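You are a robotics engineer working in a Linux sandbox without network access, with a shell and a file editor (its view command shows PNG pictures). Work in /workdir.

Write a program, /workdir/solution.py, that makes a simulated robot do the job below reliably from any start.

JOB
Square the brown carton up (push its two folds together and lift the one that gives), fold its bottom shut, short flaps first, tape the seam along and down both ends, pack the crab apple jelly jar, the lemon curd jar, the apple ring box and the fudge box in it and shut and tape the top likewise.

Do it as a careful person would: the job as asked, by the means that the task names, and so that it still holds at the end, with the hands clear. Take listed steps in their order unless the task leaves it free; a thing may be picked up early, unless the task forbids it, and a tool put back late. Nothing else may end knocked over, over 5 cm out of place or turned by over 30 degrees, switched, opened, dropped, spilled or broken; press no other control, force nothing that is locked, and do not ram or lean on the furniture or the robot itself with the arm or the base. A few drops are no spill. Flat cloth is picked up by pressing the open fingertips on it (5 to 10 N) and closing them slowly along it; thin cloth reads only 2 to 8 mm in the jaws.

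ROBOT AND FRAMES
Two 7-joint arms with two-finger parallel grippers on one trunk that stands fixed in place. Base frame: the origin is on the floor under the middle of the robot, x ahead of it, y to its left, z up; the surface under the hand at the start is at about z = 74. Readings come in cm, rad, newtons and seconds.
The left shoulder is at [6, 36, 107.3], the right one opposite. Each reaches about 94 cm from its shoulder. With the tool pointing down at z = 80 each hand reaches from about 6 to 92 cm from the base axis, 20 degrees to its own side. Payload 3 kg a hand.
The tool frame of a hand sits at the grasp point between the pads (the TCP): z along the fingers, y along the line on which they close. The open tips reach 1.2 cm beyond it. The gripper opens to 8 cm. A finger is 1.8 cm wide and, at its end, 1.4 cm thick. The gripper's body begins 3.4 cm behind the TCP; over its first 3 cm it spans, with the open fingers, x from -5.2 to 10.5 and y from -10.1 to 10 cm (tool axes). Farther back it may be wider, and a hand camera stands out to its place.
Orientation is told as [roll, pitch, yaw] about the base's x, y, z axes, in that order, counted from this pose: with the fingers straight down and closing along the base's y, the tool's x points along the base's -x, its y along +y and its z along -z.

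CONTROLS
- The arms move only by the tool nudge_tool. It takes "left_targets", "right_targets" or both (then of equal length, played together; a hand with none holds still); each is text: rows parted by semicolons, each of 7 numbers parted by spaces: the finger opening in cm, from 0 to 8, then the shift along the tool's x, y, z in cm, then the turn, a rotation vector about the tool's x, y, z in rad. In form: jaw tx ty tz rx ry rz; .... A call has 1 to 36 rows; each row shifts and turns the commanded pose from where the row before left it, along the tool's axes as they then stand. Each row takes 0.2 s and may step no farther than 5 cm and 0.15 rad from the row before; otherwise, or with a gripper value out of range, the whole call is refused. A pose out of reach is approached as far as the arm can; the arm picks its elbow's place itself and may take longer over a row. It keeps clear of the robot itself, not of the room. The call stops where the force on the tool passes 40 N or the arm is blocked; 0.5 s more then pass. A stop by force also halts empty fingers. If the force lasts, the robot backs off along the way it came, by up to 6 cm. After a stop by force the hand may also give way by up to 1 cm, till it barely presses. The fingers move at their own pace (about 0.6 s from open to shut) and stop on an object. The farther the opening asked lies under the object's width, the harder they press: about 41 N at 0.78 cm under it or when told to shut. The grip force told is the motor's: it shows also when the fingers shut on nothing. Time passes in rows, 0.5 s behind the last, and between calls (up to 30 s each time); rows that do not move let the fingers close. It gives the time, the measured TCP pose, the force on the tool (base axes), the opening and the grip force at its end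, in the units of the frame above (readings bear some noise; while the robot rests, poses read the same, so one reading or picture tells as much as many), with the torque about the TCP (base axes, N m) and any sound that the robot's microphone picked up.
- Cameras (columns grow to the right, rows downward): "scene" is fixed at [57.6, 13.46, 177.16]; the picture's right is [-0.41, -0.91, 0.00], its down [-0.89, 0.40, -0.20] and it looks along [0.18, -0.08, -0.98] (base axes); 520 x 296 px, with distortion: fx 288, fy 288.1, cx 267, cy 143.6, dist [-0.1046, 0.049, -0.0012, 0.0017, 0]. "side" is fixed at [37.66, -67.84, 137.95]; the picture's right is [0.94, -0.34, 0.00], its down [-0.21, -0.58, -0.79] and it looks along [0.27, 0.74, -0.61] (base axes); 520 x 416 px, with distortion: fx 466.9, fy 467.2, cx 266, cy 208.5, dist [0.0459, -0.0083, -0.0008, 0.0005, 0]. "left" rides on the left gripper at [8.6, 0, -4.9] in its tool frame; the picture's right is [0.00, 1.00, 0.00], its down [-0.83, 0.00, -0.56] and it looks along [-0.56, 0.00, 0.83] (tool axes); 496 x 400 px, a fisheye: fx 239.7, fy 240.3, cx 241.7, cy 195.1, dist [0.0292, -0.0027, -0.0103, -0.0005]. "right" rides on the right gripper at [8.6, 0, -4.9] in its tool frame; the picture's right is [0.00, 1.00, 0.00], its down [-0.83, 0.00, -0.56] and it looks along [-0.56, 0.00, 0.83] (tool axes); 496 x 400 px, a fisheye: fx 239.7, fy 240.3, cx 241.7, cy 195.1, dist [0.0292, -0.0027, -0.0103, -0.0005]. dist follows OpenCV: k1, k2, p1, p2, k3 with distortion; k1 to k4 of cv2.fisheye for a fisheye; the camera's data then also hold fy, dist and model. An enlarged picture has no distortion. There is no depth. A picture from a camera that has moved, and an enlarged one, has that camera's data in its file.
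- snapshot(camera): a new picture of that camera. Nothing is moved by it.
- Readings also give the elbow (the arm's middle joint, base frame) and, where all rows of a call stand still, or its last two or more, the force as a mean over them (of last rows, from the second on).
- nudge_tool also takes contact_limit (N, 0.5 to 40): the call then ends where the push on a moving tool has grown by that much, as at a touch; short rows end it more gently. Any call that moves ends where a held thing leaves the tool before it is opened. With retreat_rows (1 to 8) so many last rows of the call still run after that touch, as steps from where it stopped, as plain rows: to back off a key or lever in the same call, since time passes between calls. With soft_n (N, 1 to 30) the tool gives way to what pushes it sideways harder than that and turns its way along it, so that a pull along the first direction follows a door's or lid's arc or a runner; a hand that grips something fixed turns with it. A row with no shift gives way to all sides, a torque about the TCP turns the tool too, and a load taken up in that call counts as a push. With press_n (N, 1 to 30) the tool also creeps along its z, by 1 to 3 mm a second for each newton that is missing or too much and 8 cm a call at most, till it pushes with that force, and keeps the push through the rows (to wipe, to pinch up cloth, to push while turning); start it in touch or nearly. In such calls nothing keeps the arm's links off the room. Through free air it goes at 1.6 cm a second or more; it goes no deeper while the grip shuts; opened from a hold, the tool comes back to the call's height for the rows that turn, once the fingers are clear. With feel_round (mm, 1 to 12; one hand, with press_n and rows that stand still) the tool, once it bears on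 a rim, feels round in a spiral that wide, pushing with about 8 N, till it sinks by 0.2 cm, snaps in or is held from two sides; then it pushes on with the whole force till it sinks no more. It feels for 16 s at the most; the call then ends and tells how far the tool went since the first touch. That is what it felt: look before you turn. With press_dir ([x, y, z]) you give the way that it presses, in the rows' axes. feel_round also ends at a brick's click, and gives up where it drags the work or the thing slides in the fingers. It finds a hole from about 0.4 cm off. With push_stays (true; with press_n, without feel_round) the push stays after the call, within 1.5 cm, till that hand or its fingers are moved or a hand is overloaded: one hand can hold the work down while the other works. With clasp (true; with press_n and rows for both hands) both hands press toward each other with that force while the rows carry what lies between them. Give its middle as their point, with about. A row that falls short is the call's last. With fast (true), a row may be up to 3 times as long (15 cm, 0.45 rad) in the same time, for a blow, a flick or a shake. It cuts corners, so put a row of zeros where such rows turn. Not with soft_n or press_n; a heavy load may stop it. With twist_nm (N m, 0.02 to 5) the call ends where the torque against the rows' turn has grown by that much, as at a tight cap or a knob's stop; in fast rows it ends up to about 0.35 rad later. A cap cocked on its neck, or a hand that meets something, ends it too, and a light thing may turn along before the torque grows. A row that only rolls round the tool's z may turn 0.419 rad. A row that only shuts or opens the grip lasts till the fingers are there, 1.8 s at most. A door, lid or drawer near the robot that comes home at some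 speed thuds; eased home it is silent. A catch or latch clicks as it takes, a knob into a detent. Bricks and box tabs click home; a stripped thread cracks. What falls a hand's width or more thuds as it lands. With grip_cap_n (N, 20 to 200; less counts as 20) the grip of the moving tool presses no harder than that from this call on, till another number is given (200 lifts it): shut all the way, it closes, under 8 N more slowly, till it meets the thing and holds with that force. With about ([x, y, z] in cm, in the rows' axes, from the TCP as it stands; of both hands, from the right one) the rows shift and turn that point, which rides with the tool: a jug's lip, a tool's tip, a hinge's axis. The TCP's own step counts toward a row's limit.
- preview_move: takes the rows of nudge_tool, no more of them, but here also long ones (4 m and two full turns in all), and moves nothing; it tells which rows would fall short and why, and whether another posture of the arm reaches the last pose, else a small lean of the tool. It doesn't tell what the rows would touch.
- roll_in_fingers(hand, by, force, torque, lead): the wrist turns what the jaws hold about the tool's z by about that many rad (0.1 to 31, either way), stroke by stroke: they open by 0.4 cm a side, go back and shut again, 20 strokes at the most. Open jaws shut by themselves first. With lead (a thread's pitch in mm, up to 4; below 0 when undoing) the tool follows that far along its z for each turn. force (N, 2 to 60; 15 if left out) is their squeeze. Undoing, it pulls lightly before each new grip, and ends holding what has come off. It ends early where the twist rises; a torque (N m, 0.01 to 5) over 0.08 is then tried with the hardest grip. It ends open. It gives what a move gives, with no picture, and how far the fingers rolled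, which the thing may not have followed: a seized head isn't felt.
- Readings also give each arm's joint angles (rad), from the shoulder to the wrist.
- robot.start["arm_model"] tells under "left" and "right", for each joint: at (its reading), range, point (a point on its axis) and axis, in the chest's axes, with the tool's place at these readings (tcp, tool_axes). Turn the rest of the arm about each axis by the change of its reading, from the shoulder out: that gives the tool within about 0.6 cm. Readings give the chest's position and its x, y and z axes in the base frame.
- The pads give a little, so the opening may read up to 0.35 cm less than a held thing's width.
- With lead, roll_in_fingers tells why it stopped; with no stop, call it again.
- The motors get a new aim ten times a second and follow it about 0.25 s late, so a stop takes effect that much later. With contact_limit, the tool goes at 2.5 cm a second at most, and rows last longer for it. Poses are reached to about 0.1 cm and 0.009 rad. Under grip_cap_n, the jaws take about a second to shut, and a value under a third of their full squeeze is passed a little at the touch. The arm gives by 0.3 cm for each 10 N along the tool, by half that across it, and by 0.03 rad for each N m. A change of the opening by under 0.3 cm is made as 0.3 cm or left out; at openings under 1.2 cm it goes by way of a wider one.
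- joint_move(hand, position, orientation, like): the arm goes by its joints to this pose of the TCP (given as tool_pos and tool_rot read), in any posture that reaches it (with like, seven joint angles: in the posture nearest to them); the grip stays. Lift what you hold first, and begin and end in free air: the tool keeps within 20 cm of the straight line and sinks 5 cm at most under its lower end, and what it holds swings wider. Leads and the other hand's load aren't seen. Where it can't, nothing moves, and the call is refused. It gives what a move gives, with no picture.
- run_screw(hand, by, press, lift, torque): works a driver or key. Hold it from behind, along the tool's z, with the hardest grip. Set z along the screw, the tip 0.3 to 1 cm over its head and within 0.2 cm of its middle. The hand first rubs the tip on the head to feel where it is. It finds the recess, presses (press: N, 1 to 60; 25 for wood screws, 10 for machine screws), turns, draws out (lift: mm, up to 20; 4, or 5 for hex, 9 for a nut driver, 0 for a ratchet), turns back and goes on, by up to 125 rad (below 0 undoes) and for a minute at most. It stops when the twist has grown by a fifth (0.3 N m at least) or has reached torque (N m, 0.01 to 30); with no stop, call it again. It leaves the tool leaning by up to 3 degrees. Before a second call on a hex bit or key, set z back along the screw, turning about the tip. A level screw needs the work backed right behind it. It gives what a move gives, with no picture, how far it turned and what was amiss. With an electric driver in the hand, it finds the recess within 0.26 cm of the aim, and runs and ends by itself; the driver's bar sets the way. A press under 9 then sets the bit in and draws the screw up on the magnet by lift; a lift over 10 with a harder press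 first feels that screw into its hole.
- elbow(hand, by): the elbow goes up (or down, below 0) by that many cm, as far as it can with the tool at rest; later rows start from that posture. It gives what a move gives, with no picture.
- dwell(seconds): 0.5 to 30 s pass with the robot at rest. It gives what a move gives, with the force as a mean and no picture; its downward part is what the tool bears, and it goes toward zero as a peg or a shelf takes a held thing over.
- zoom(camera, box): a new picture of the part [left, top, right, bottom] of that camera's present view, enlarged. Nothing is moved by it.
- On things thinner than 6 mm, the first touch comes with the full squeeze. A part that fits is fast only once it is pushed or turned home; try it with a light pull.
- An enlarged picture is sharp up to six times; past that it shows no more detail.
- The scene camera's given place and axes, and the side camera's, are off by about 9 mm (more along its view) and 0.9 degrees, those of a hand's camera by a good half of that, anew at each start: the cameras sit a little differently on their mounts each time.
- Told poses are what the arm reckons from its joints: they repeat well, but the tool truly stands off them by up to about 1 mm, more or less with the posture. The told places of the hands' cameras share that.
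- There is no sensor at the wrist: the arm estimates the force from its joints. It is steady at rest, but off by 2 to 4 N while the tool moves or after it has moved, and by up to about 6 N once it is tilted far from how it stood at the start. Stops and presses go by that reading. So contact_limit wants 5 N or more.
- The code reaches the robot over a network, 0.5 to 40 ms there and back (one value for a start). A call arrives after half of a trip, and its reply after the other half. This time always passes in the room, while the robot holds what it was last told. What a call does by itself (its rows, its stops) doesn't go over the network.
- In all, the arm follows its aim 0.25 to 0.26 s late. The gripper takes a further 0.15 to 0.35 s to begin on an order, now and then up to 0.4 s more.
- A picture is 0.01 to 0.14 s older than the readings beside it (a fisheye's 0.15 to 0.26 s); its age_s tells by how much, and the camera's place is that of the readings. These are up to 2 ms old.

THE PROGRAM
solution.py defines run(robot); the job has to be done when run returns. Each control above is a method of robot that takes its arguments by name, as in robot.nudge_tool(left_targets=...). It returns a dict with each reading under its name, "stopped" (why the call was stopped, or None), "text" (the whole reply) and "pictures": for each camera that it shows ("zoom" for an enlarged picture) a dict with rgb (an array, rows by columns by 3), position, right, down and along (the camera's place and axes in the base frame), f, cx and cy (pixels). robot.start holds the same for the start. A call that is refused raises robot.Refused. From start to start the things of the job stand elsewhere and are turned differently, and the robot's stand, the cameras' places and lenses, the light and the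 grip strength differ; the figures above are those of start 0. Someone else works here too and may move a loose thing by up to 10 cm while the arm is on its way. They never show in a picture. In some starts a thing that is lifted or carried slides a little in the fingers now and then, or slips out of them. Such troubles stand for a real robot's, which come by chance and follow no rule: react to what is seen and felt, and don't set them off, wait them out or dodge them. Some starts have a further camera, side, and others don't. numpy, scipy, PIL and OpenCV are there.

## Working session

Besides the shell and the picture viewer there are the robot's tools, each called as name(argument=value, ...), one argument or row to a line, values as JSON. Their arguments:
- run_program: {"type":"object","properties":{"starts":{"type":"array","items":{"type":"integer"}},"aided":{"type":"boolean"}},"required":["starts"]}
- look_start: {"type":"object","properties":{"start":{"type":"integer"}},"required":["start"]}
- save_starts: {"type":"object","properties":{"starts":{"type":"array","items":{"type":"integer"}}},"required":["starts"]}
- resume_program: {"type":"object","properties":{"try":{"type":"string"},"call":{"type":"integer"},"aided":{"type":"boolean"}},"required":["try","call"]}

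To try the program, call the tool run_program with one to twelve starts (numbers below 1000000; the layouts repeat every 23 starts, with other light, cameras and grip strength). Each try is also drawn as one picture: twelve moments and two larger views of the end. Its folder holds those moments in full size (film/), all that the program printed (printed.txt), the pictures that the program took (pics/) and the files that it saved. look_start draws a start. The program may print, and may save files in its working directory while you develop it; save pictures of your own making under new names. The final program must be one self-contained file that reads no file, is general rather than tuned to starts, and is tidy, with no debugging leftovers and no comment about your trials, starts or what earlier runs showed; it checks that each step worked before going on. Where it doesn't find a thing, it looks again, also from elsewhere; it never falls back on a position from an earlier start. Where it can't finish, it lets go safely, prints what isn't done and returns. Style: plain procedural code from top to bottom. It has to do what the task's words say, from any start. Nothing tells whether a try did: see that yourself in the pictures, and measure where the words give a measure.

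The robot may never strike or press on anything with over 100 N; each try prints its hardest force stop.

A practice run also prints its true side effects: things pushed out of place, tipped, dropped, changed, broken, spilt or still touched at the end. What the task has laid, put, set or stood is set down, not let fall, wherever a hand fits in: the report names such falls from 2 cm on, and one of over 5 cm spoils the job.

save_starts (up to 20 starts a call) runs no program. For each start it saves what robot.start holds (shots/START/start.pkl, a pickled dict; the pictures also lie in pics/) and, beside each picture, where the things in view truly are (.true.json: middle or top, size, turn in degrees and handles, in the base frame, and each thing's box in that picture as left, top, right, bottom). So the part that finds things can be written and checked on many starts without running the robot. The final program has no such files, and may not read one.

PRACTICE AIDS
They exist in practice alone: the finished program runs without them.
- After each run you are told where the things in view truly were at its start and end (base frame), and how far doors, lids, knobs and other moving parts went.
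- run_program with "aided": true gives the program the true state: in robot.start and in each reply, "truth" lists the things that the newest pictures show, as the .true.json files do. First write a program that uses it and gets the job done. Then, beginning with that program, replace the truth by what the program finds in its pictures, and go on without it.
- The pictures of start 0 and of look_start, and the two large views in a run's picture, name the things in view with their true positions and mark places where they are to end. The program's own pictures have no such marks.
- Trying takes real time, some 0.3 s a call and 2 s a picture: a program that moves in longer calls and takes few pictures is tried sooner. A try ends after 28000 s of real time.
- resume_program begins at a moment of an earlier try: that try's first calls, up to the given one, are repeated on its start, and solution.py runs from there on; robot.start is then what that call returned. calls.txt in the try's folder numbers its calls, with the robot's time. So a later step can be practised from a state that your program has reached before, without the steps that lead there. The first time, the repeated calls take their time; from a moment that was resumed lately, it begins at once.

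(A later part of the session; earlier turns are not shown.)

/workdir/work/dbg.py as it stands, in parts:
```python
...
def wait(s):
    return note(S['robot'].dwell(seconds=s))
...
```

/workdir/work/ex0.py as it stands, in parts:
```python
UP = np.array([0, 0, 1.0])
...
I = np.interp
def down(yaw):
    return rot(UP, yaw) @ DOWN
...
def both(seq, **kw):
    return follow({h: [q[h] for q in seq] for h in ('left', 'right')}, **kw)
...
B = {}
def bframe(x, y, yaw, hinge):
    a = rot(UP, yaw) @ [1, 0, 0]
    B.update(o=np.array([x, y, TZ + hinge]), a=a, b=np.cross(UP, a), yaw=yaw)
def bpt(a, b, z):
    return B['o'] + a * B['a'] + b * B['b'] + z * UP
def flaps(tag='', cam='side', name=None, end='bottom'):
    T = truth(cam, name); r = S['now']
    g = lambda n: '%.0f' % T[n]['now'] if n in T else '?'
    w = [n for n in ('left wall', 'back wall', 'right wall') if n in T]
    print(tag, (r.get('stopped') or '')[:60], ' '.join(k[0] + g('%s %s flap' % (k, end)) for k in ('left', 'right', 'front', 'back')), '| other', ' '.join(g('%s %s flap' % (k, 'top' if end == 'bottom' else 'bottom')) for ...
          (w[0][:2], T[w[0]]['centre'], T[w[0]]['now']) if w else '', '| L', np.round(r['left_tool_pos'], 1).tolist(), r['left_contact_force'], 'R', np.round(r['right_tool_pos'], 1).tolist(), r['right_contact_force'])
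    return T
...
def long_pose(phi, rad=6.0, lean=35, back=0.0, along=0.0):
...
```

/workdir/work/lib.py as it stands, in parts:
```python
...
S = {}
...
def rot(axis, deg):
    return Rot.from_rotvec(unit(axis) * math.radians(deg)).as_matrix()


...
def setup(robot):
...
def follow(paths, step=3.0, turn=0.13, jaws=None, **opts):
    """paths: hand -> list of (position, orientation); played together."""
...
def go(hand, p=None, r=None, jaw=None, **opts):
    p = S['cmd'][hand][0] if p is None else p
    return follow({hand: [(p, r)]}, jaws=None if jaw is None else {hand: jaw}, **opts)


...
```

```bash
cd /workdir/work; cat lib.py dbg.py ex0.py gun0.py mk.sh
```

```text
import math
import warnings
import numpy as np
import cv2
from scipy.spatial.transform import Rotation as Rot

DOWN = np.diag([-1.0, 1.0, -1.0])
S = {}
warnings.filterwarnings('ignore', message='Gimbal lock')


def unit(v):
    v = np.asarray(v, float)
    return v / np.linalg.norm(v)


def rot(axis, deg):
    return Rot.from_rotvec(unit(axis) * math.radians(deg)).as_matrix()


def frame(z, y):
    z = unit(z)
    y = np.asarray(y, float)
    y = unit(y - z * (y @ z))
    return np.column_stack([np.cross(y, z), y, z])


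def rpy_to_mat(rpy):
    return Rot.from_euler('xyz', rpy).as_matrix() @ DOWN


def mat_to_rpy(m):
    return Rot.from_matrix(m @ DOWN.T).as_euler('xyz')


def note(reply):
    if 'left_tool_pos' in reply:
        S['now'] = reply
    return reply


def pose(hand):
    r = S['now']
    return np.array(r[hand + '_tool_pos'], float), rpy_to_mat(r[hand + '_tool_rot'])


def force(hand):
    return np.array(S['now'][hand + '_contact_force'], float)


def gap(hand):
    return S['now'][hand + '_finger_gap']


def setup(robot):
    S['robot'] = robot
    note(robot.start)
    if 'left_tool_pos' not in robot.start:
        note(robot.dwell(seconds=0.5))
    S['cmd'] = {h: pose(h) for h in ('left', 'right')}
    S['jaw'] = {h: 0.0 if S['now'][h + '_grip_force'] > 10 else min(8.0, round(gap(h), 1)) for h in ('left', 'right')}


def rows_of(hand, poses, jaw):
    p0, r0 = S['cmd'][hand]
    out = []
    for p, r in poses:
        t = r0.T @ (p - p0)
        w = Rot.from_matrix(r0.T @ r).as_rotvec()
        out.append('%.2f %.4f %.4f %.4f %.5f %.5f %.5f' % (jaw, *t, *w))
        p0, r0 = p, r
    return '; '.join(out)


def between(a, b, n):
    w = Rot.from_matrix(a[1].T @ b[1]).as_rotvec()
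    return [(a[0] + (b[0] - a[0]) * k / n, a[1] @ Rot.from_rotvec(w * k / n).as_matrix()) for k in range(1, n + 1)]


def steps(a, b, step, turn):
    ang = Rot.from_matrix(a[1].T @ b[1]).magnitude()
    return max(1, math.ceil(np.linalg.norm(b[0] - a[0]) / step - 1e-6), math.ceil(ang / turn - 1e-6))


def follow(paths, step=3.0, turn=0.13, jaws=None, **opts):
    """paths: hand -> list of (position, orientation); played together."""
    for h, j in (jaws or {}).items():
        S['jaw'][h] = j
    dense = {h: [] for h in paths}
    last = {h: S['cmd'][h] for h in paths}
    for k in range(len(next(iter(paths.values())))):
        goal = {h: (np.asarray(paths[h][k][0], float), last[h][1] if paths[h][k][1] is None else paths[h][k][1]) for h in paths}
        n = max(steps(last[h], goal[h], step, turn) for h in paths)
        for h in paths:
            dense[h] += between(last[h], goal[h], n)
        last = goal
    total = len(next(iter(dense.values())))
    for i in range(0, total, 36):
        args = {h + '_targets': rows_of(h, dense[h][i:i + 36], S['jaw'][h]) for h in paths}
        r = note(S['robot'].nudge_tool(**args, **opts))
        for h in paths:
            S['cmd'][h] = dense[h][i:i + 36][-1]
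        for h in paths:
            if r['stopped'] or any(k in opts for k in ('press_n', 'soft_n')) or np.linalg.norm(pose(h)[0] - S['cmd'][h][0]) > 1.5:
                S['cmd'][h] = pose(h)
        if 'short' in r['text']:
            print('SHORT', [l for l in r['text'].split('\n') if 'short' in l])
        if r['stopped']:
            break
    return r


def go(hand, p=None, r=None, jaw=None, **opts):
    p = S['cmd'][hand][0] if p is None else p
    return follow({hand: [(p, r)]}, jaws=None if jaw is None else {hand: jaw}, **opts)


def jump(hand, p, r, like=None):
    kw = {} if like is None else {'like': [float(v) for v in like]}
    rep = note(S['robot'].joint_move(hand=hand, position=[float(v) for v in p], orientation=[float(v) for v in mat_to_rpy(r)], **kw))
    S['cmd'][hand] = pose(hand)
    return rep


def snap(cam):
    return S['robot'].snapshot(camera=cam)['pictures'][cam]


def zoom(cam, box):
    return S['robot'].zoom(camera=cam, box=[int(v) for v in box])['pictures']['zoom']


def project(pic, pts):
    pts = np.asarray(pts, float)
    c = (pts.reshape(-1, 3) - pic['position']) @ np.array([pic['right'], pic['down'], pic['along']]).T
    d = pic.get('dist')
    if pic.get('model') == 'fisheye':
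        r = np.hypot(c[:, 0], c[:, 1]) + 1e-9
        t = np.arctan2(r, c[:, 2])
        k = t * (1 + d[0] * t**2 + d[1] * t**4 + d[2] * t**6 + d[3] * t**8) / r
        x, y = c[:, 0] * k, c[:, 1] * k
    else:
        x, y = c[:, 0] / c[:, 2], c[:, 1] / c[:, 2]
        if d is not None:
            q = x * x + y * y
            k = 1 + d[0] * q + d[1] * q * q + d[4] * q**3
            x, y = x * k + 2 * d[2] * x * y + d[3] * (q + 2 * x * x), y * k + d[2] * (q + 2 * y * y) + 2 * d[3] * x * y
    return np.column_stack([pic['f'] * x + pic['cx'], pic.get('fy', pic['f']) * y + pic['cy']]).reshape(pts.shape[:-1] + (2,))


CAM_AT = np.array([8.6, 0.0, -4.9])
CAM_ALONG = np.array([-0.56, 0.0, 0.83])


def aim(eye, target, side):
    """Tool pose that puts the hand's camera at eye, looking at target, with the picture's right along side."""
    r = frame(np.asarray(target, float) - eye, side) @ frame(CAM_ALONG, [0, 1, 0]).T
    return np.asarray(eye, float) - r @ CAM_AT, r


from PIL import Image
import pickle
def save(name, pic):
    Image.fromarray(pic['rgb']).save(name + '.png')
    pickle.dump(pic, open(name + '.pkl', 'wb'))
def show(tag=''):
    r = S['now']
    print(tag, 't', r['time'], 'stopped', r.get('stopped'))
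    for h in ('left', 'right'):
        print('   ', h, r[h+'_tool_pos'], r[h+'_tool_rot'], 'F', r[h+'_contact_force'], 'M', r[h+'_moment'], 'gap', r[h+'_finger_gap'], r[h+'_grip_force'], 'q', r[h+'_joint angles'])
def zoom_at(cam, pic, p, half, name):
    u, v = project(pic, p)
    H, W = pic['rgb'].shape[:2]
    b = [max(0,u-half), max(0,v-half*0.8), min(W,u+half), min(H,v+half*0.8)]
    z = zoom(cam, b); save(name, z); return z
def truth(cam='side', name=None):
    r = S['robot'].snapshot(camera=cam)
    if name: save(name, r['pictures'][cam])
    return {t['name'].replace('brown carton ', ''): t for t in r.get('truth', [])}
def angles(tag='', cam='side', name=None, only=None):
    T = truth(cam, name)
    r = S['now']
    short = lambda n: ''.join(w[0] if w not in ('back','bottom') else w[:2] for w in n.split()[:2])
    c = T.get('brown carton')
    print(tag, r.get('stopped') or '', ' '.join('%s=%.0f' % (short(n), T[n]['now']) for n in sorted(T) if 'now' in T[n] and abs(T[n]['now']) > 1.5),
          (c['centre'], c['yaw'], c['tilt']) if c else '',
          '| L', np.round(r['left_tool_pos'], 1).tolist(), r['left_contact_force'], 'R', np.round(r['right_tool_pos'], 1).tolist(), r['right_contact_force'])
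    return T
def wait(s):
    return note(S['robot'].dwell(seconds=s))
def walls(tag='', cam='side', name=None):
    T = truth(cam, name); r = S['now']
    print(tag, r.get('stopped') or '', ' '.join('%s %s %.0f' % (n[:2], T[n]['centre'], T[n].get('now', T[n].get('tilt'))) for n in ('left wall', 'right wall', 'back wall', 'brown carton') if n in T),
          '| L', np.round(r['left_tool_pos'], 1).tolist(), r['left_contact_force'], 'R', np.round(r['right_tool_pos'], 1).tolist(), r['right_contact_force'])
    return T


UP = np.array([0, 0, 1.0])
TZ = 74.0
I = np.interp
def down(yaw):
    return rot(UP, yaw) @ DOWN
def wrap(a, period=360):
    return (a + period / 2) % period - period / 2
def shift_item(hand, p, yaw, top, to, toyaw=None):
    z = max(top - 2.2, TZ + 2.0)
    go(hand, [p[0], p[1], 90], down(yaw), jaw=8, step=4.5)
    go(hand, [p[0], p[1], z])
    go(hand, jaw=0, grip_cap_n=20)
    print('grip', gap(hand), S['now'][hand + '_grip_force'])
    follow({hand: [([p[0], p[1], z + 8], None), ([to[0], to[1], z + 8], down(yaw if toyaw is None else toyaw)), ([to[0], to[1], z + 0.1], None)]})
    go(hand, jaw=8)
    go(hand, [to[0], to[1], 92])
C = {}
def cframe(o, yaw):
    a = rot(UP, yaw) @ [1, 0, 0]
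    C.update(o=np.array([o[0], o[1], TZ]), a=a, b=np.cross(UP, a), yaw=yaw)
def cpt(a, b, z):
    return C['o'] + a * C['a'] + b * C['b'] + z * UP
def from_truth(T):
    c = T['brown carton']
    a = rot(UP, c['yaw']) @ [1, 0, 0]
    cframe(np.array(c['centre']) - 10.5 * a, c['yaw'])
EDGE = np.array([-0.88, 0, 1.2])
def Lp(a, z, lean=0):
    M = rot(C['b'], -lean) @ down(C['yaw'])
    return cpt(a, 0, z) - M @ EDGE, M
def Rp(th, pre=0, deep=0.0, lean=0, up=0.0):
    M = rot(C['b'], lean) @ down(C['yaw'] + 180)
    t = math.radians(th)
    fold = cpt(21 + 15 * math.cos(t), 0, 0.37 + 15 * math.sin(t))
    d = unit(cpt(0, 0, 0.35) - fold)
    return fold + pre * d + deep * M[:, 2] + up * UP - M @ EDGE, M
def Ltop(th, press, a=10.5, b=0):
    t = math.radians(th)
    return cpt(a + 15 * math.cos(t), b, 0.35 + 15 * math.sin(t) + 0.35 + 1.2 - press), down(C['yaw'])
def stop_pose(th, pre):
    lean = I(th, [30, 65], [0, 20]); l = math.radians(lean); t = math.radians(th)
    z = 0.3 + 1.76 * math.sin(l)
    a_tip = min(0, (z - 0.35) / math.tan(t) - 0.35 / math.sin(t)) if th > 45 else 0
    h = z + 5.5 * math.cos(l) + 4.32 * math.sin(l)
    a_box = (h - 0.35) / math.tan(t) - 0.35 / math.sin(t) - (4.32 * math.cos(l) - 5.5 * math.sin(l))
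    return Lp(min(a_tip, a_box) + pre, z, lean)
def open_up(top=88):
    follow({'left': [Lp(-1.5, 10), Lp(-1.5, 1.5)], 'right': [Rp(2, -1.5, up=10), Rp(2, -1.5, up=1.5)]}, jaws={'left': 6, 'right': 6})
    follow({'left': [Lp(-1.5, .3), Lp(1.5, .3)], 'right': [Rp(2, -1.5), Rp(2, 1.5)]}, step=0.3)
    pre = lambda t: I(t, [2, 8, 20, 34], [1.5, 1.5, 0.7, 0.0])
    ths = np.arange(4, top + 1, 2)
    for part in (ths[:20], ths[20:30], ths[30:36], ths[36:]):
        follow({'left': [stop_pose(t, pre(t)) for t in part],
                'right': [Rp(t, pre(t) - I(t, [30, 80], [0, 0.35]), I(t, [16, 40, 70, 86], [0, 1.5, 2.5, 4.5])) for t in part]}, step=1.0)
        pass
def Np(th, pre=0, press=0.0):
    t = math.radians(th)
    p, M = Rp(th, pre)
    return p - press * (math.cos(t) * C['a'] + math.sin(t) * UP), M
def open_up2(top=76):
    follow({'left': [Lp(-1.5, 10), Lp(-1.5, 1.5)], 'right': [Rp(2, -1.5, up=10), Rp(2, -1.5, up=1.5)]}, jaws={'left': 6, 'right': 6})
    follow({'left': [Lp(-1.5, .3), Lp(1.5, .3)], 'right': [Rp(2, -1.5), Rp(2, 1.5)]}, step=0.3)
    pre = lambda t: I(t, [2, 8, 20, 34], [1.5, 1.5, 0.7, 0.2])
    ths = np.arange(4, top + 1, 2)
    for part in (ths[:20], ths[20:30], ths[30:]):
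        follow({'left': [stop_pose(t, pre(t)) for t in part], 'right': [Np(t, pre(t), I(t, [30, 70], [0, 0.2])) for t in part]}, step=1.0)
        pass
def clasp_poses(mid, yaw, grip, done, half, tilt=12, r0=-15):
    a = rot(UP, yaw) @ [1, 0, 0]; b = np.cross(UP, a)
    turn = rot(-a, done)
    t = math.radians(tilt); out = {}
    for h, s in (('left', 1), ('right', -1)):
        z = s * a * math.cos(t) - UP * math.sin(t); x = s * a * math.sin(t) + UP * math.cos(t)
        M = rot(-a, r0 + done) @ np.column_stack([x, np.cross(z, x), z])
        out[h] = (np.array(mid) + turn @ (grip[0] * b + grip[1] * UP) - s * half * a - M @ [0.88, 0, 1.2], M)
    return out
def both(seq, **kw):
    return follow({h: [q[h] for q in seq] for h in ('left', 'right')}, **kw)
def roll90(xy, yaw, h0, h1, grip, to=None, tag='', jaw=4, sq=0.7):
    to = xy if to is None else to
    P = lambda xy, h, roll, half: clasp_poses([xy[0], xy[1], TZ + h], yaw, grip, roll, half)
    w = 10.85 - sq
    both([P(xy, h0 + 14, 0, 17), P(xy, h0, 0, 15)], jaws={'left': jaw, 'right': jaw}, step=2)
    both([P(xy, h0, 0, 12)], step=1.5)
    both([P(xy, h0, 0, w)], step=0.3)
    walls('clasped', CAM, tag + 'c0')
    both([P(xy, 16.5, 0, w)], step=1.5)
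    walls('lifted', CAM, tag + 'c1')
    for k in range(3):
        both([P(np.array(xy) + (np.array(to) - xy) * r / 90, 16.5, r, w) for r in range(30 * k + 5, 30 * k + 31, 5)], step=1.5)
        walls('rolled', CAM, tag + 'r%d' % k)
    both([P(to, h1 + 1, 90, w)], step=1.5)
    both([P(to, h1, 90, w)], step=0.3)
    walls('down', CAM)
    both([P(to, h1, 90, 11.5)], step=0.3)
    both([P(to, h1, 90, 15), P(to, h1 + 12, 90, 17)])
    walls('free', CAM, tag + 'c2')
def prep19():
    shift_item('right', [72.1, -30.3], wrap(-144, 180), 78, [68, -56], 0)
    shift_item('right', [60.6, -26.9], 0, 80.2, [58, -56])
    shift_item('left', [79.4, 26.6], wrap(-119, 180), 80, [72, 55], 0)
    shift_item('left', [56.5, 19.7], 0, 80.2, [60, 55])
    go('left', [62, 25, 98], down(-60))
    cframe([73, 18], -90)
    follow({'left': [(cpt(7, 0, 10), down(-90)), (cpt(7, 0, 3), None)], 'right': [(cpt(29, 0, 10), down(90)), (cpt(29, 0, 3), None)]}, jaws={'left': 6, 'right': 6})
    follow({'left': [(cpt(7, 0, 1.9), None)], 'right': [(cpt(29, 0, 1.9), None)]}, step=0.4)
    cframe([66, 5], -90)
    follow({'left': [(cpt(7, 0, 1.9), down(-90))], 'right': [(cpt(29, 0, 1.9), down(90))]}, step=1.5)
    follow({'left': [(cpt(7, 0, 12), None)], 'right': [(cpt(29, 0, 12), None)]})
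    cframe([66.2, 5.1], -90)
def square19():
    open_up2(80)
    ths = range(82, 93, 2)
    follow({'left': [stop_pose(t, 0.2) for t in ths], 'right': [Np(t, 0.2, I(t, [80, 92], [0.2, 0.55])) for t in ths]}, step=1.0)
    p, r = S['cmd']['left']
    follow({'left': [(p - 2 * C['a'], None)]}, step=0.5)
    follow({'left': [(p - 3 * C['a'] + 8 * UP, None), (p - 16 * C['a'] + 20 * UP, down(-90))]})
    follow({'right': [Np(t, 0.2, 0.5) for t in range(94, 135, 2)]}, step=1.0)
    walls('over', 'scene')
    wait(1)
    follow({'right': [Np(t, 0.2, I(t, [90, 120], [0, 0.4])) for t in range(132, 89, -2)]}, step=1.0)
    go('right', S['cmd']['right'][0] + 2 * UP, step=0.5)
    go('right', S['cmd']['right'][0] + 5 * UP)
    return walls('square', 'scene')
CAM = 'scene'
B = {}
def bframe(x, y, yaw, hinge):
    a = rot(UP, yaw) @ [1, 0, 0]
    B.update(o=np.array([x, y, TZ + hinge]), a=a, b=np.cross(UP, a), yaw=yaw)
def bpt(a, b, z):
    return B['o'] + a * B['a'] + b * B['b'] + z * UP
def flaps(tag='', cam='side', name=None, end='bottom'):
    T = truth(cam, name); r = S['now']
    g = lambda n: '%.0f' % T[n]['now'] if n in T else '?'
    w = [n for n in ('left wall', 'back wall', 'right wall') if n in T]
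    print(tag, (r.get('stopped') or '')[:60], ' '.join(k[0] + g('%s %s flap' % (k, end)) for k in ('left', 'right', 'front', 'back')), '| other', ' '.join(g('%s %s flap' % (k, 'top' if end == 'bottom' else 'bottom')) for k in ('left', 'right', 'front', 'back')),
          (w[0][:2], T[w[0]]['centre'], T[w[0]]['now']) if w else '', '| L', np.round(r['left_tool_pos'], 1).tolist(), r['left_contact_force'], 'R', np.round(r['right_tool_pos'], 1).tolist(), r['right_contact_force'])
    return T
def short_pose(phi, rad, lean=25, off=2.0, back=0.0):
    out = {}
    for h, s in (('left', -1), ('right', 1)):
        M = rot(B['a'], lean) @ down(B['yaw'] + 270)
        f = math.radians(phi)
        tip = bpt(s * (10.5 - rad * math.sin(f) + (0.35 + back) * math.cos(f)), off, -0.4 + rad * math.cos(f) + (0.35 + back) * math.sin(f))
        out[h] = (tip + s * B['a'] * (5.4 if phi <= 90 else I(phi, [90, 100], [5.4, 4.0])) - M @ [-0.88, 0, 1.2], M)
    return out
def long_pose(phi, rad=6.0, lean=35, back=0.0, along=0.0):
    out = {}
    for h, s in (('left', 1), ('right', -1)):
        M = rot(B['a'], -s * lean) @ down(B['yaw'] - s * 90)
        f = math.radians(phi)
        tip = bpt(along, s * (7.5 - rad * math.sin(f) + (0.35 + back) * math.cos(f)), rad * math.cos(f) + (0.35 + back) * math.sin(f))
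        out[h] = (tip - M @ [-0.88 if phi < 90 - lean else 0.88, 0, 1.2] + (0 if phi < 90 - lean else M[:, 0] * 1.76 * I(phi, [90 - lean, 90], [1, 0.6])), M)
    return out


def gunpose(roller, travel, lean):
    t=unit(travel); up=np.array([0,0,1.]); a=math.radians(lean)
    u=-(up*math.cos(a)+t*math.sin(a)); v=-(t*math.cos(a)-up*math.sin(a)); w=np.cross(u,v)
    return np.array(roller, float)-18.05*u+3.35*v, np.column_stack([-u,v,-w])

def look(name, at, half=45, cam='side'):
    p = S['robot'].start['pictures'][cam]
    return zoom_at(cam, p, at, half, name)

#!/bin/bash
cd /workdir/work; cat lib.py dbg.py "$@" > ../solution.py
```

```bash
cd /workdir/work; cat e9.py; ls ../runs/032_start42 ../runs/032_start42/film; tail -5 ../runs/032_start42/calls.txt | cut -c1-200; cat tile.py
```

```text
def run(robot):
    setup(robot)
    bframe(63.8, -4.5, -92, 17.2)
    both([{h: (S['cmd'][h][0] + 10 * UP, None) for h in ('left', 'right')}])
    go('left', [58, 30, 108], step=4.5)
    go('left', [58, 30, 108], down(-90))
    go('right', bpt(0, -7.7, 14), down(-92 + 180), jaw=4)
    go('right', bpt(0, -7.7, 5.7))
    go('right', jaw=0)
    print(gap('right'))
    P = []
    for k in range(1, 11):
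        bframe(63.8 + 0.22 * k, -4.5 + 0.45 * k, -92 + 9.2 * k, 17.2)
        P.append((bpt(0, -7.7, 5.7), down(B['yaw'] + 180)))
    follow({'right': P}, step=1.5)
    go('right', jaw=4)
    go('right', bpt(0, -12, 12) + [0, 4, 0])
    T = flaps('turned', 'side', 'turned')
    print({n: T[n]['centre'] for n in T if 'wall' in n})
../runs/032_start42:
calls.txt
film
film.png
pics
printed.txt
solution.py
turned.pkl
turned.png

../runs/032_start42/film:
00_170s.png
01_180s.png
02_180s.png
03_193s.png
04_204s.png
05_216s.png
06_216s.png
07_231s.png
08_251s.png
09_265s.png
10_265s.png
11_271s.png
114 264.5 s nudge_tool
115 269.1 s nudge_tool
116 270.2 s nudge_tool
117 271.3 s nudge_tool
118 271.4 s snapshot
import sys,numpy as np,cv2
from PIL import Image
out,cols,h=sys.argv[1],int(sys.argv[2]),int(sys.argv[3])
ims=[np.array(Image.open(f).convert('RGB')) for f in sys.argv[4:]]
ims=[cv2.resize(i,(int(i.shape[1]*h/i.shape[0]),h),interpolation=cv2.INTER_AREA if h<i.shape[0] else cv2.INTER_CUBIC) for i in ims]
w=max(i.shape[1] for i in ims)
ims=[np.pad(i,((0,0),(0,w-i.shape[1]),(0,0))) for i in ims]
for i,f in zip(ims,sys.argv[4:]): cv2.putText(i,f.split('/')[-1][:-4],(3,14),0,0.5,(0,255,255),1)
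while len(ims)%cols: ims.append(np.zeros_like(ims[0]))
Image.fromarray(np.vstack([np.hstack(ims[i:i+cols]) for i in range(0,len(ims),cols)])).save(out)
```

```bash
cd /workdir/work; cat > e10.py <<'E'
def run(robot):
    setup(robot)
    bframe(66.15, -0.05, 0, 17.2)
    P = long_pose(0, back=3)
    go('right', P['right'][0] + 8 * UP + [0, -3, 0], down(90), jaw=6)
    go('left', P['left'][0] + 8 * UP + [0, 3, 0], down(-90), jaw=6)
    both([P])
    both([long_pose(0, back=0.3)], step=1)
    flaps('start', 'side', 'l0')
    for k, (f0, f1) in enumerate([(0, 15), (15, 30), (30, 50), (50, 70), (70, 88)]):
        r = both([long_pose(f) for f in np.linspace(f0, f1, 6)[1:]], step=0.5)
        flaps('f%d' % f1, 'side', 'l%d' % (k + 1))
        if r['stopped']: break
E
./mk.sh ex0.py e10.py
```

```text
(no output)
```

resume_program(
  try="032_start42",
  call=118,
  aided=true,
)

```text
start 42: the program ran to its end; ended at 285 s after 9 calls; force stops 1, the hardest at 40 N; side effects: preserves carton back bottom is still touched; preserves carton front bottom is still touched; picture: runs/033_start42/film.png
truly, at the start (base frame, cm): brown carton middle [73.0, 7.5, 74.2], turned -90.0 degrees; crab apple jelly jar middle [56.5, 19.7, 77.1], turned 68.0 degrees; brown carton inside top [68.8, 7.5, 81.8], turned -90.0 degrees; lemon curd jar middle [60.6, -26.9, 77.1], turned -67.0 degrees; apple ring box middle [79.4, 26.6, 77.0], turned -119.0 degrees; fudge box middle [72.1, -30.3, 76.0], turned -144.0 degrees; brown carton right bottom flap middle [64.8, -10.5, 74.4], turned to -0.0 degrees (shut 90.0, open 0.0); brown carton right wall middle [73.0, -10.6, 74.4], turned to 2.0 degrees (shut 90.0, open 0.0); brown carton back bottom flap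 middle [64.4, -7.5, 75.1], turned to 0.0 degrees (shut 90.0, open 0.0); brown carton back wall middle [73.0, -7.5, 75.1], turned to 178.0 degrees (shut 90.0, open 0.0); brown carton right top flap middle [81.2, -10.5, 74.4], turned to -0.0 degrees (shut 90.0, open 0.0); brown carton back top flap middle [81.6, -7.5, 75.1], turned to 0.0 degrees (shut 90.0, open 0.0); brown carton left bottom flap middle [64.8, 10.5, 74.8], turned to 0.0 degrees (shut 90.0, open 0.0); brown carton front bottom flap middle [64.4, 7.5, 74.2], turned to 0.0 degrees (shut 90.0, open 0.0); brown carton left wall middle [73.0, 10.5, 74.8], turned to 2.0 degrees (shut 90.0, open 0.0); brown carton front top flap middle [81.6, 7.5, 74.2], turned to 0.0 degrees (shut 90.0, open 0.0)
truly, at the end (base frame, cm): brown carton middle [66.2, -7.8, 86.4], turned 0.0 degrees; crab apple jelly jar middle [59.9, 55.1, 77.1], turned 68.0 degrees; brown carton inside top [66.2, -0.1, 90.6], turned 0.0 degrees; lemon curd jar middle [58.0, -56.0, 77.1], turned -67.0 degrees; apple ring box middle [71.9, 55.1, 77.0], turned -180.0 degrees; fudge box middle [67.9, -56.0, 76.0], turned -180.0 degrees; brown carton front bottom flap middle [66.2, -7.2, 95.0], turned to 8.9 degrees (shut 90.0, open 0.0); brown carton back bottom flap middle [66.2, 7.0, 95.0], turned to 8.8 degrees (shut 90.0, open 0.0); brown carton back wall middle [66.2, 7.6, 86.4], turned to 90.1 degrees (shut 90.0, open 0.0); brown carton right bottom flap middle [73.2, -0.1, 92.0], turned to 72.5 degrees (shut 90.0, open 0.0); brown carton left bottom flap middle [59.1, -0.1, 92.0], turned to 72.7 degrees (shut 90.0, open 0.0); brown carton right wall middle [76.9, -0.1, 86.4], turned to 89.9 degrees (shut 90.0, open 0.0); brown carton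 left wall middle [55.5, -0.1, 86.4], turned to 89.9 degrees (shut 90.0, open 0.0); brown carton front top flap middle [66.2, -7.7, 77.8], turned to 1.0 degrees (shut 90.0, open 0.0); brown carton back top flap middle [66.2, 7.6, 77.8], turned to 0.2 degrees (shut 90.0, open 0.0); brown carton right top flap middle [76.9, -0.1, 78.2], turned to -0.0 degrees (shut 90.0, open 0.0)
truly, parts that move: brown carton right bottom flap turns from 90 (shut) to 0 (open) degrees: -0 at the start, -0 to 72.5 on the way, 72.5 at the end; brown carton right wall turns from 90 (shut) to 0 (open) degrees: 2 at the start, 2 to 89.9 on the way, 89.9 at the end; brown carton back bottom flap turns from 90 (shut) to 0 (open) degrees: 0 at the start, -0.1 to 9.1 on the way, 8.8 at the end; brown carton back wall turns from 90 (shut) to 0 (open) degrees: 178 at the start, 90.1 to 178 on the way, 90.1 at the end; brown carton right top flap turns from 90 (shut) to 0 (open) degrees: -0 at the start, -0 to -0 on the way, -0 at the end; brown carton back top flap turns from 90 (shut) to 0 (open) degrees: 0 at the start, 0 to 0.6 on the way, 0.2 at the end; brown carton left bottom flap turns from 90 (shut) to 0 (open) degrees: 0 at the start, 0 to 72.7 on the way, 72.7 at the end; brown carton front bottom flap turns from 90 (shut) to 0 (open) degrees: 0 at the start, -0.6 to 9.2 on the way, 8.9 at the end
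start  l73 r72 f0 b-0 | other 0 ? 0 0 ('le', [55.5, -0.1, 86.4], 87.4) | L [66.1, 9.5, 97.7] [-0.2, 1.0, 1.8] R [66.1, -9.6, 97.7] [-1.6, -1.1, -1.6]
f15  l73 r72 f9 b9 | other ? -0 0 1 ('le', [55.5, 0.0, 86.4], 89.9) | L [66.2, 8.2, 97.6] [0.3, 11.9, 3.5] R [66.3, -8.3, 97.7] [-1.8, -14.1, 1.6]
f30 stopped in row 5 (left hand): the force on the tool passed i l73 r72 f9 b9 | other ? -0 1 0 ('le', [55.5, -0.1, 86.4], 89.9) | L [66.8, 8.2, 97.5] [0.6, 3.4, 2.4] R [66.8, -8.5, 97.4] [-0.4, -5.6, -0.7]
```

```bash
cd /workdir/work; cat >> ex0.py <<'E'
def long1(s, phi, rad=6.0, lean=40, back=0.0, along=0.0):
    M = rot(B['a'], -s * lean) @ down(B['yaw'] - s * 90)
    f = math.radians(phi)
    n = s * B['b'] * math.cos(f) + UP * math.sin(f)
    at = bpt(along, s * (7.5 - rad * math.sin(f)), rad * math.cos(f)) + (0.35 + back) * n
    mid = at + n * 0.88 * abs(M[:, 0] @ n)
    return mid - 1.2 * M[:, 2], M
E
cat > e11.py <<'E'
def run(robot):
    setup(robot)
    bframe(66.15, -0.05, 0, 17.2)
    go('right', bpt(0, -3.5, 14), down(90), jaw=8)
    go('right', bpt(0, -3.5, 4.5), step=1.5)
    flaps('above', 'side', 'h0')
    go('right', bpt(0, -3.5, 1.2 - 0.15), step=0.4)
    flaps('held', 'side', 'h1')
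    p, M = long1(1, 0, back=3)
    go('left', p + 8 * UP + [0, 3, 0], down(-90), jaw=4)
    go('left', p, M)
    go('left', *long1(1, 0, back=0.3), step=1)
    for k, (f0, f1) in enumerate([(0, 15), (15, 30), (30, 50), (50, 70), (70, 88)]):
        r = follow({'left': [long1(1, f, I(f, [30, 80], [6.5, 5])) for f in np.linspace(f0, f1, 6)[1:]]}, step=0.5)
        flaps('f%d' % f1, 'side', 'l%d' % (k + 1))
        if r['stopped']: break
E
./mk.sh ex0.py e11.py
```

```text
(no output)
```

resume_program(
  try="032_start42",
  call=118,
  aided=true,
)

```text
start 42: the program ran to its end; ended at 293 s after 18 calls; force stops 0; side effects: preserves carton back is still touched; preserves carton left bottom is still touched; preserves carton back bottom is still touched; preserves carton right bottom is still touched; preserves carton front bottom is still touched; picture: runs/034_start42/film.png
truly, at the start (base frame, cm): brown carton middle [73.0, 7.5, 74.2], turned -90.0 degrees; crab apple jelly jar middle [56.5, 19.7, 77.1], turned 68.0 degrees; brown carton inside top [68.8, 7.5, 81.8], turned -90.0 degrees; lemon curd jar middle [60.6, -26.9, 77.1], turned -67.0 degrees; apple ring box middle [79.4, 26.6, 77.0], turned -119.0 degrees; fudge box middle [72.1, -30.3, 76.0], turned -144.0 degrees; brown carton right bottom flap middle [64.8, -10.5, 74.4], turned to -0.0 degrees (shut 90.0, open 0.0); brown carton right wall middle [73.0, -10.6, 74.4], turned to 2.0 degrees (shut 90.0, open 0.0); brown carton back bottom flap middle [64.4, -7.5, 75.1], turned to 0.0 degrees (shut 90.0, open 0.0); brown carton back wall middle [73.0, -7.5, 75.1], turned to 178.0 degrees (shut 90.0, open 0.0); brown carton right top flap middle [81.2, -10.5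, 74.4], turned to -0.0 degrees (shut 90.0, open 0.0); brown carton back top flap middle [81.6, -7.5, 75.1], turned to 0.0 degrees (shut 90.0, open 0.0); brown carton left bottom flap middle [64.8, 10.5, 74.8], turned to 0.0 degrees (shut 90.0, open 0.0); brown carton front bottom flap middle [64.4, 7.5, 74.2], turned to 0.0 degrees (shut 90.0, open 0.0); brown carton left wall middle [73.0, 10.5, 74.8], turned to 2.0 degrees (shut 90.0, open 0.0); brown carton front top flap middle [81.6, 7.5, 74.2], turned to 0.0 degrees (shut 90.0, open 0.0)
truly, at the end (base frame, cm): brown carton middle [65.9, -12.0, 85.8], turned 0.0 degrees; crab apple jelly jar middle [59.9, 55.1, 77.1], turned 68.0 degrees; brown carton inside top [65.9, -5.1, 91.2], turned 0.0 degrees; lemon curd jar middle [58.0, -56.0, 77.1], turned -67.0 degrees; apple ring box middle [71.9, 55.1, 77.0], turned -180.0 degrees; fudge box middle [67.9, -56.0, 76.0], turned -180.0 degrees; brown carton back bottom flap middle [66.6, 1.9, 96.8], turned to -2.7 degrees (shut 90.0, open 0.0); brown carton back wall middle [66.6, 3.2, 88.3], turned to 92.6 degrees (shut 90.0, open 0.0); brown carton right bottom flap middle [73.1, -4.9, 90.9], turned to 97.3 degrees (shut 90.0, open 0.0); brown carton left bottom flap middle [59.3, -5.2, 90.8], turned to 97.9 degrees (shut 90.0, open 0.0); brown carton front bottom flap middle [65.9, -12.5, 94.3], turned to 13.6 degrees (shut 90.0, open 0.0); brown carton right wall middle [76.9, -4.4, 87.0], turned to 87.4 degrees (shut 90.0, open 0.0); brown carton left wall middle [55.6, -4.4, 87.0], turned to 87.4 degrees (shut 90.0, open 0.0); brown carton back top flap middle [66.6, 4.5, 79.8], turned to 0.5 degrees (shut 90.0, open 0.0); brown carton front top flap middle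 [65.9, -9.7, 77.5], turned to 14.2 degrees (shut 90.0, open 0.0); brown carton right top flap middle [76.9, -3.1, 78.9], turned to 0.1 degrees (shut 90.0, open 0.0)
truly, parts that move: brown carton right bottom flap turns from 90 (shut) to 0 (open) degrees: -0 at the start, -0 to 97.3 on the way, 97.3 at the end; brown carton right wall turns from 90 (shut) to 0 (open) degrees: 2 at the start, 2 to 87.4 on the way, 87.4 at the end; brown carton back bottom flap turns from 90 (shut) to 0 (open) degrees: 0 at the start, -2.7 to 11.9 on the way, -2.7 at the end; brown carton back wall turns from 90 (shut) to 0 (open) degrees: 178 at the start, 92.6 to 178 on the way, 92.6 at the end; brown carton right top flap turns from 90 (shut) to 0 (open) degrees: -0 at the start, -0 to 0.1 on the way, 0.1 at the end; brown carton back top flap turns from 90 (shut) to 0 (open) degrees: 0 at the start, 0 to 0.5 on the way, 0.5 at the end; brown carton left bottom flap turns from 90 (shut) to 0 (open) degrees: 0 at the start, 0 to 97.9 on the way, 97.9 at the end; brown carton front bottom flap turns from 90 (shut) to 0 (open) degrees: 0 at the start, 0 to 13.6 on the way, 13.6 at the end
above  l73 r72 f0 b-0 | other 0 ? 0 0 ('le', [55.5, -0.1, 86.4], 87.4) | L [58.0, 30.0, 108.0] [0.0, -0.3, 0.4] R [66.2, -3.6, 95.6] [0.6, -1.7, -1.9]
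held  l90 r89 f0 b-0 | other 0 ? 0 0 ('le', [55.5, -0.1, 86.4], 87.4) | L [58.0, 30.0, 108.0] [0.2, -0.3, 0.3] R [66.2, -3.5, 92.3] [1.1, 0.9, 1.3]
f15  l91 r90 f0 b8 | other 0 ? 1 0 ('le', [55.5, -0.5, 86.6], 87.4) | L [66.1, 7.5, 98.7] [-0.5, 3.8, 1.2] R [66.2, -3.6, 92.3] [1.3, -2.0, 0.2]
f30  l94 r94 f0 b12 | other 0 ? 3 0 ('le', [55.5, -1.5, 87.0], 87.4) | L [66.2, 5.7, 98.2] [-0.8, 4.1, 2.3] R [66.2, -3.6, 92.4] [1.2, -3.1, 1.0]
f50  l96 r96 f7 b10 | other ? -0 11 0 ('le', [55.5, -3.2, 87.0], 87.4) | L [66.3, 4.4, 96.4] [0.4, 8.7, 4.8] R [66.3, -3.8, 92.3] [0.4, -6.5, 1.5]
f70  l96 r95 f10 b3 | other ? 0 15 0 ('le', [55.6, -4.0, 86.9], 87.4) | L [66.3, 4.1, 94.8] [1.1, 12.2, 5.1] R [66.3, -3.9, 92.4] [0.2, -8.8, 3.6]
f88  l98 r97 f14 b-3 | other ? 0 14 0 ('le', [55.6, -4.4, 87.0], 87.4) | L [66.3, 3.9, 93.4] [0.7, 11.7, 5.7] R [66.3, -3.8, 92.4] [1.7, -8.3, 3.2]
```

```bash
cd /workdir/runs/034_start42; python3 ../../work/tile.py ../../work/t.png 3 400 h0.png h1.png l1.png l2.png l3.png l5.png
```

```text
(no output)
```

View /workdir/work/t.png

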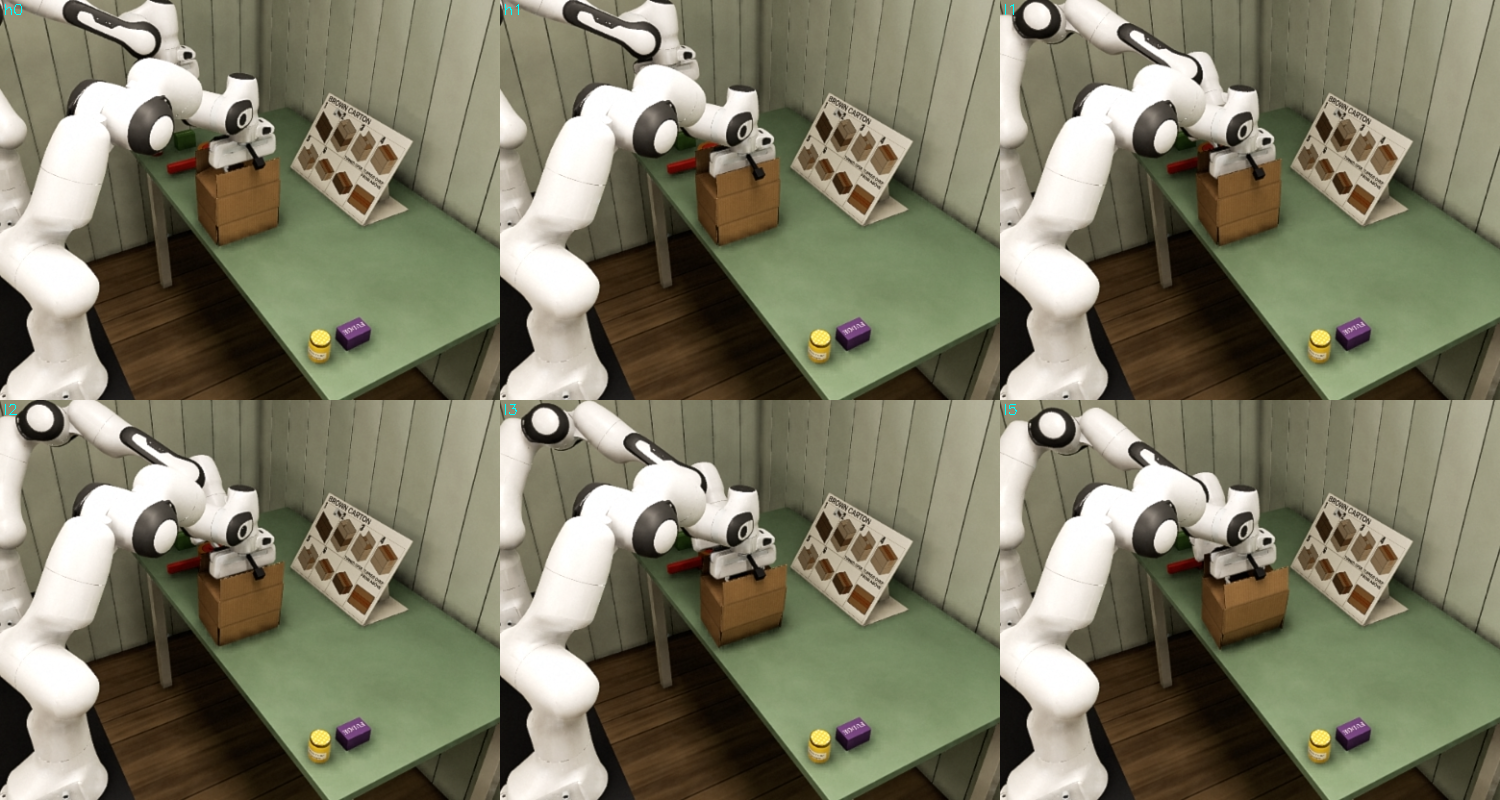

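```bash
cd /workdir/work; cat >> ex0.py <<'E'
def ramp(s, phi, lean=25, bias=0.2, press=0.1, along=0.0):
    M = rot(B['a'], -s * lean) @ down(B['yaw'] - s * 90)
    f = math.radians(phi)
    n = s * B['b'] * math.cos(f) + UP * math.sin(f)
    at = bpt(along, s * (7.5 - 7.5 * math.sin(f)), 7.5 * math.cos(f)) + 0.35 * n
    return at + bias * M[:, 0] - (1.2 - press) * M[:, 2], M
E
cat > e12.py <<'E'
def run(robot):
    setup(robot)
    bframe(66.15, -0.05, 0, 17.2)
    go('right', bpt(0, -3.5, 14), down(90), jaw=8)
    go('right', bpt(0, -3.5, 4.5), step=1.5)
    go('right', bpt(0, -3.5, 1.2 - 0.15), step=0.4)
    p, M = ramp(1, 0, press=-2)
    go('left', p + 4 * UP + [0, 3, 0], down(-90), jaw=4)
    go('left', p, M)
    go('left', *ramp(1, 0, press=-0.3), step=0.5)
    flaps('start', 'side', 'l0')
    for k, (f0, f1) in enumerate([(0, 10), (10, 20), (20, 30), (30, 40), (40, 50)]):
        r = follow({'left': [ramp(1, f) for f in np.linspace(f0, f1, 6)[1:]]}, step=0.5)
        flaps('f%d' % f1, 'side', 'l%d' % (k + 1))
        if r['stopped']: break
    go('right', bpt(0, -3.5, 3), step=0.5)
    flaps('let go', 'side', 'l6')
E
./mk.sh ex0.py e12.py
```

```text
(no output)
```

resume_program(
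  try="032_start42",
  call=118,
  aided=true,
)

```text
start 42: the program ran to its end; ended at 295 s after 19 calls; force stops 0; side effects: preserves carton back bottom is still touched; picture: runs/035_start42/film.png
truly, at the start (base frame, cm): brown carton middle [73.0, 7.5, 74.2], turned -90.0 degrees; crab apple jelly jar middle [56.5, 19.7, 77.1], turned 68.0 degrees; brown carton inside top [68.8, 7.5, 81.8], turned -90.0 degrees; lemon curd jar middle [60.6, -26.9, 77.1], turned -67.0 degrees; apple ring box middle [79.4, 26.6, 77.0], turned -119.0 degrees; fudge box middle [72.1, -30.3, 76.0], turned -144.0 degrees; brown carton right bottom flap middle [64.8, -10.5, 74.4], turned to -0.0 degrees (shut 90.0, open 0.0); brown carton right wall middle [73.0, -10.6, 74.4], turned to 2.0 degrees (shut 90.0, open 0.0); brown carton back bottom flap middle [64.4, -7.5, 75.1], turned to 0.0 degrees (shut 90.0, open 0.0); brown carton back wall middle [73.0, -7.5, 75.1], turned to 178.0 degrees (shut 90.0, open 0.0); brown carton right top flap middle [81.2, -10.5, 74.4], turned to -0.0 degrees (shut 90.0, open 0.0); brown carton back top flap middle [81.6, -7.5, 75.1], turned to 0.0 degrees (shut 90.0, open 0.0); brown carton left bottom flap middle [64.8, 10.5, 74.8], turned to 0.0 degrees (shut 90.0, open 0.0); brown carton front bottom flap middle [64.4, 7.5, 74.2], turned to 0.0 degrees (shut 90.0, open 0.0); brown carton left wall middle [73.0, 10.5, 74.8], turned to 2.0 degrees (shut 90.0, open 0.0); brown carton front top flap middle [81.6, 7.5, 74.2], turned to 0.0 degrees (shut 90.0, open 0.0)
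truly, at the end (base frame, cm): brown carton middle [65.9, -8.1, 86.4], turned 0.0 degrees; crab apple jelly jar middle [59.9, 55.1, 77.1], turned 68.0 degrees; lemon curd jar middle [58.0, -56.0, 77.1], turned -67.0 degrees; apple ring box middle [71.9, 55.1, 77.0], turned -180.0 degrees; fudge box middle [67.9, -56.0, 76.0], turned -180.0 degrees; brown carton back bottom flap middle [66.6, 4.5, 93.8], turned to 46.4 degrees (shut 90.0, open 0.0); brown carton front bottom flap middle [65.9, -8.0, 95.0], turned to 0.2 degrees (shut 90.0, open 0.0); brown carton left bottom flap middle [59.3, -0.5, 91.2], turned to 84.3 degrees (shut 90.0, open 0.0); brown carton right bottom flap middle [73.1, -0.2, 90.9], turned to 88.6 degrees (shut 90.0, open 0.0); brown carton back wall middle [66.6, 7.3, 86.4], turned to 92.6 degrees (shut 90.0, open 0.0); brown carton left wall middle [55.6, -0.4, 86.4], turned to 87.4 degrees (shut 90.0, open 0.0); brown carton front top flap middle [65.9, -7.9, 77.8], turned to 2.1 degrees (shut 90.0, open 0.0); brown carton left top flap middle [55.6, -0.4, 78.2], turned to 0.0 degrees (shut 90.0, open 0.0); brown carton back top flap middle [66.6, 7.3, 77.8], turned to 0.2 degrees (shut 90.0, open 0.0); red tape gun middle [72.9, 38.8, 76.9], turned 0.0 degrees; carton leaflet middle [108.9, 0.0, 87.3], turned -90.0 degrees
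truly, parts that move: brown carton right bottom flap turns from 90 (shut) to 0 (open) degrees: -0 at the start, -0 to 91.6 on the way, 88.6 at the end; brown carton right wall turns from 90 (shut) to 0 (open) degrees: 2 at the start, 2 to 87.4 on the way, 87.4 at the end; brown carton back bottom flap turns from 90 (shut) to 0 (open) degrees: 0 at the start, -0.1 to 46.4 on the way, 46.4 at the end; brown carton back wall turns from 90 (shut) to 0 (open) degrees: 178 at the start, 92.6 to 178 on the way, 92.6 at the end; brown carton right top flap turns from 90 (shut) to 0 (open) degrees: -0 at the start, -0 to -0 on the way, -0 at the end; brown carton back top flap turns from 90 (shut) to 0 (open) degrees: 0 at the start, -1.9 to 0.6 on the way, 0.2 at the end; brown carton left bottom flap turns from 90 (shut) to 0 (open) degrees: 0 at the start, 0 to 91.4 on the way, 84.3 at the end; brown carton front bottom flap turns from 90 (shut) to 0 (open) degrees: 0 at the start, 0 to 0.2 on the way, 0.2 at the end
start  l90 r89 f0 b-0 | other 0 ? 1 1 ('le', [55.5, -0.1, 86.4], 87.4) | L [66.1, 8.6, 100.0] [0.3, 0.5, 1.6] R [66.2, -3.5, 92.3] [0.0, -0.3, 0.0]
f10  l89 r89 f0 b8 | other 0 ? 1 0 ('le', [55.5, -0.1, 86.4], 87.4) | L [66.1, 7.2, 99.8] [-1.4, 4.5, 4.1] R [66.2, -3.6, 92.3] [0.5, -1.2, -0.2]
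f20  l89 r89 f0 b15 | other 0 -0 4 ? ('le', [55.5, -0.5, 86.4], 87.4) | L [66.1, 6.0, 99.6] [-1.3, 4.7, 7.3] R [66.2, -3.5, 92.3] [0.4, -1.3, -0.3]
f30  l89 r89 f0 b24 | other 0 ? 4 -2 ('le', [55.5, -0.6, 86.4], 87.4) | L [66.2, 4.8, 99.3] [-1.0, 3.0, 8.5] R [66.2, -3.5, 92.3] [0.1, -0.4, -0.2]
f40  l89 r89 f0 b34 | other 0 -0 4 ? ('le', [55.5, -0.5, 86.4], 87.4) | L [66.2, 3.5, 98.6] [1.0, 1.6, 10.9] R [66.2, -3.5, 92.3] [-0.3, 0.4, 0.1]
f50  l91 r92 f0 b42 | other 0 -0 4 ? ('le', [55.6, -0.6, 86.4], 87.4) | L [66.3, 2.8, 97.9] [-2.2, 7.9, 13.7] R [66.3, -3.9, 92.1] [0.0, -6.9, -3.1]
let go  l84 r89 f0 b46 | other 0 ? 2 0 ('le', [55.6, -0.4, 86.4], 87.4) | L [66.3, 2.7, 97.5] [3.9, 3.7, 6.0] R [66.2, -3.6, 94.2] [0.7, -4.1, -3.4]
```

```bash
cd /workdir/work; tail -2 ../runs/035_start42/calls.txt; cat > e13.py <<'E'
def run(robot):
    setup(robot)
    bframe(66.25, -0.4, 0, 17.2)
    follow({'right': [(bpt(0, -4.5, 3), None), (bpt(0, -4.5, 10), None), (bpt(0, -10, 11), None)]}, step=1.5)
    flaps('out', 'side', 'l0')
    go('right', *ramp(-1, 0, press=-2), jaw=4)
    go('right', *ramp(-1, 0, press=-0.3), step=0.5)
    r = follow({'right': [ramp(-1, f) for f in range(2, 41, 2)]}, step=0.5)
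    flaps('r40', 'side', 'l1')
    both([{'left': long1(1, 46, 6, 40), 'right': long1(-1, 46, 6, 40)}], step=0.3, turn=0.03)
    flaps('r46', 'side', 'l2')
    for f0, f1 in [(46, 70), (70, 90)]:
        r = both([{'left': long1(1, f, I(f, [46, 80], [6, 4]), 40), 'right': long1(-1, f, I(f, [46, 80], [6, 4]), 40)} for f in np.linspace(f0, f1, 6)[1:]], step=0.5)
        flaps('f%d' % f1, 'side', 'l%d' % f1)
    wait(5)
    both([{'left': long1(1, f, I(f, [46, 80], [6, 4]), 40), 'right': long1(-1, f, I(f, [46, 80], [6, 4]), 40)} for f in range(85, 25, -5)], step=0.5)
    flaps('rest', 'side', 'rest')
    both([{h: (S['cmd'][h][0] + 6 * UP + s * 12 * B['b'], down(-90 * s)) for h, s in (('left', 1), ('right', -1))}])
    flaps('rest', 'side', 'rest')
E
./mk.sh ex0.py e13.py
```

```text
136 294.6 s nudge_tool
137 294.6 s snapshot
```

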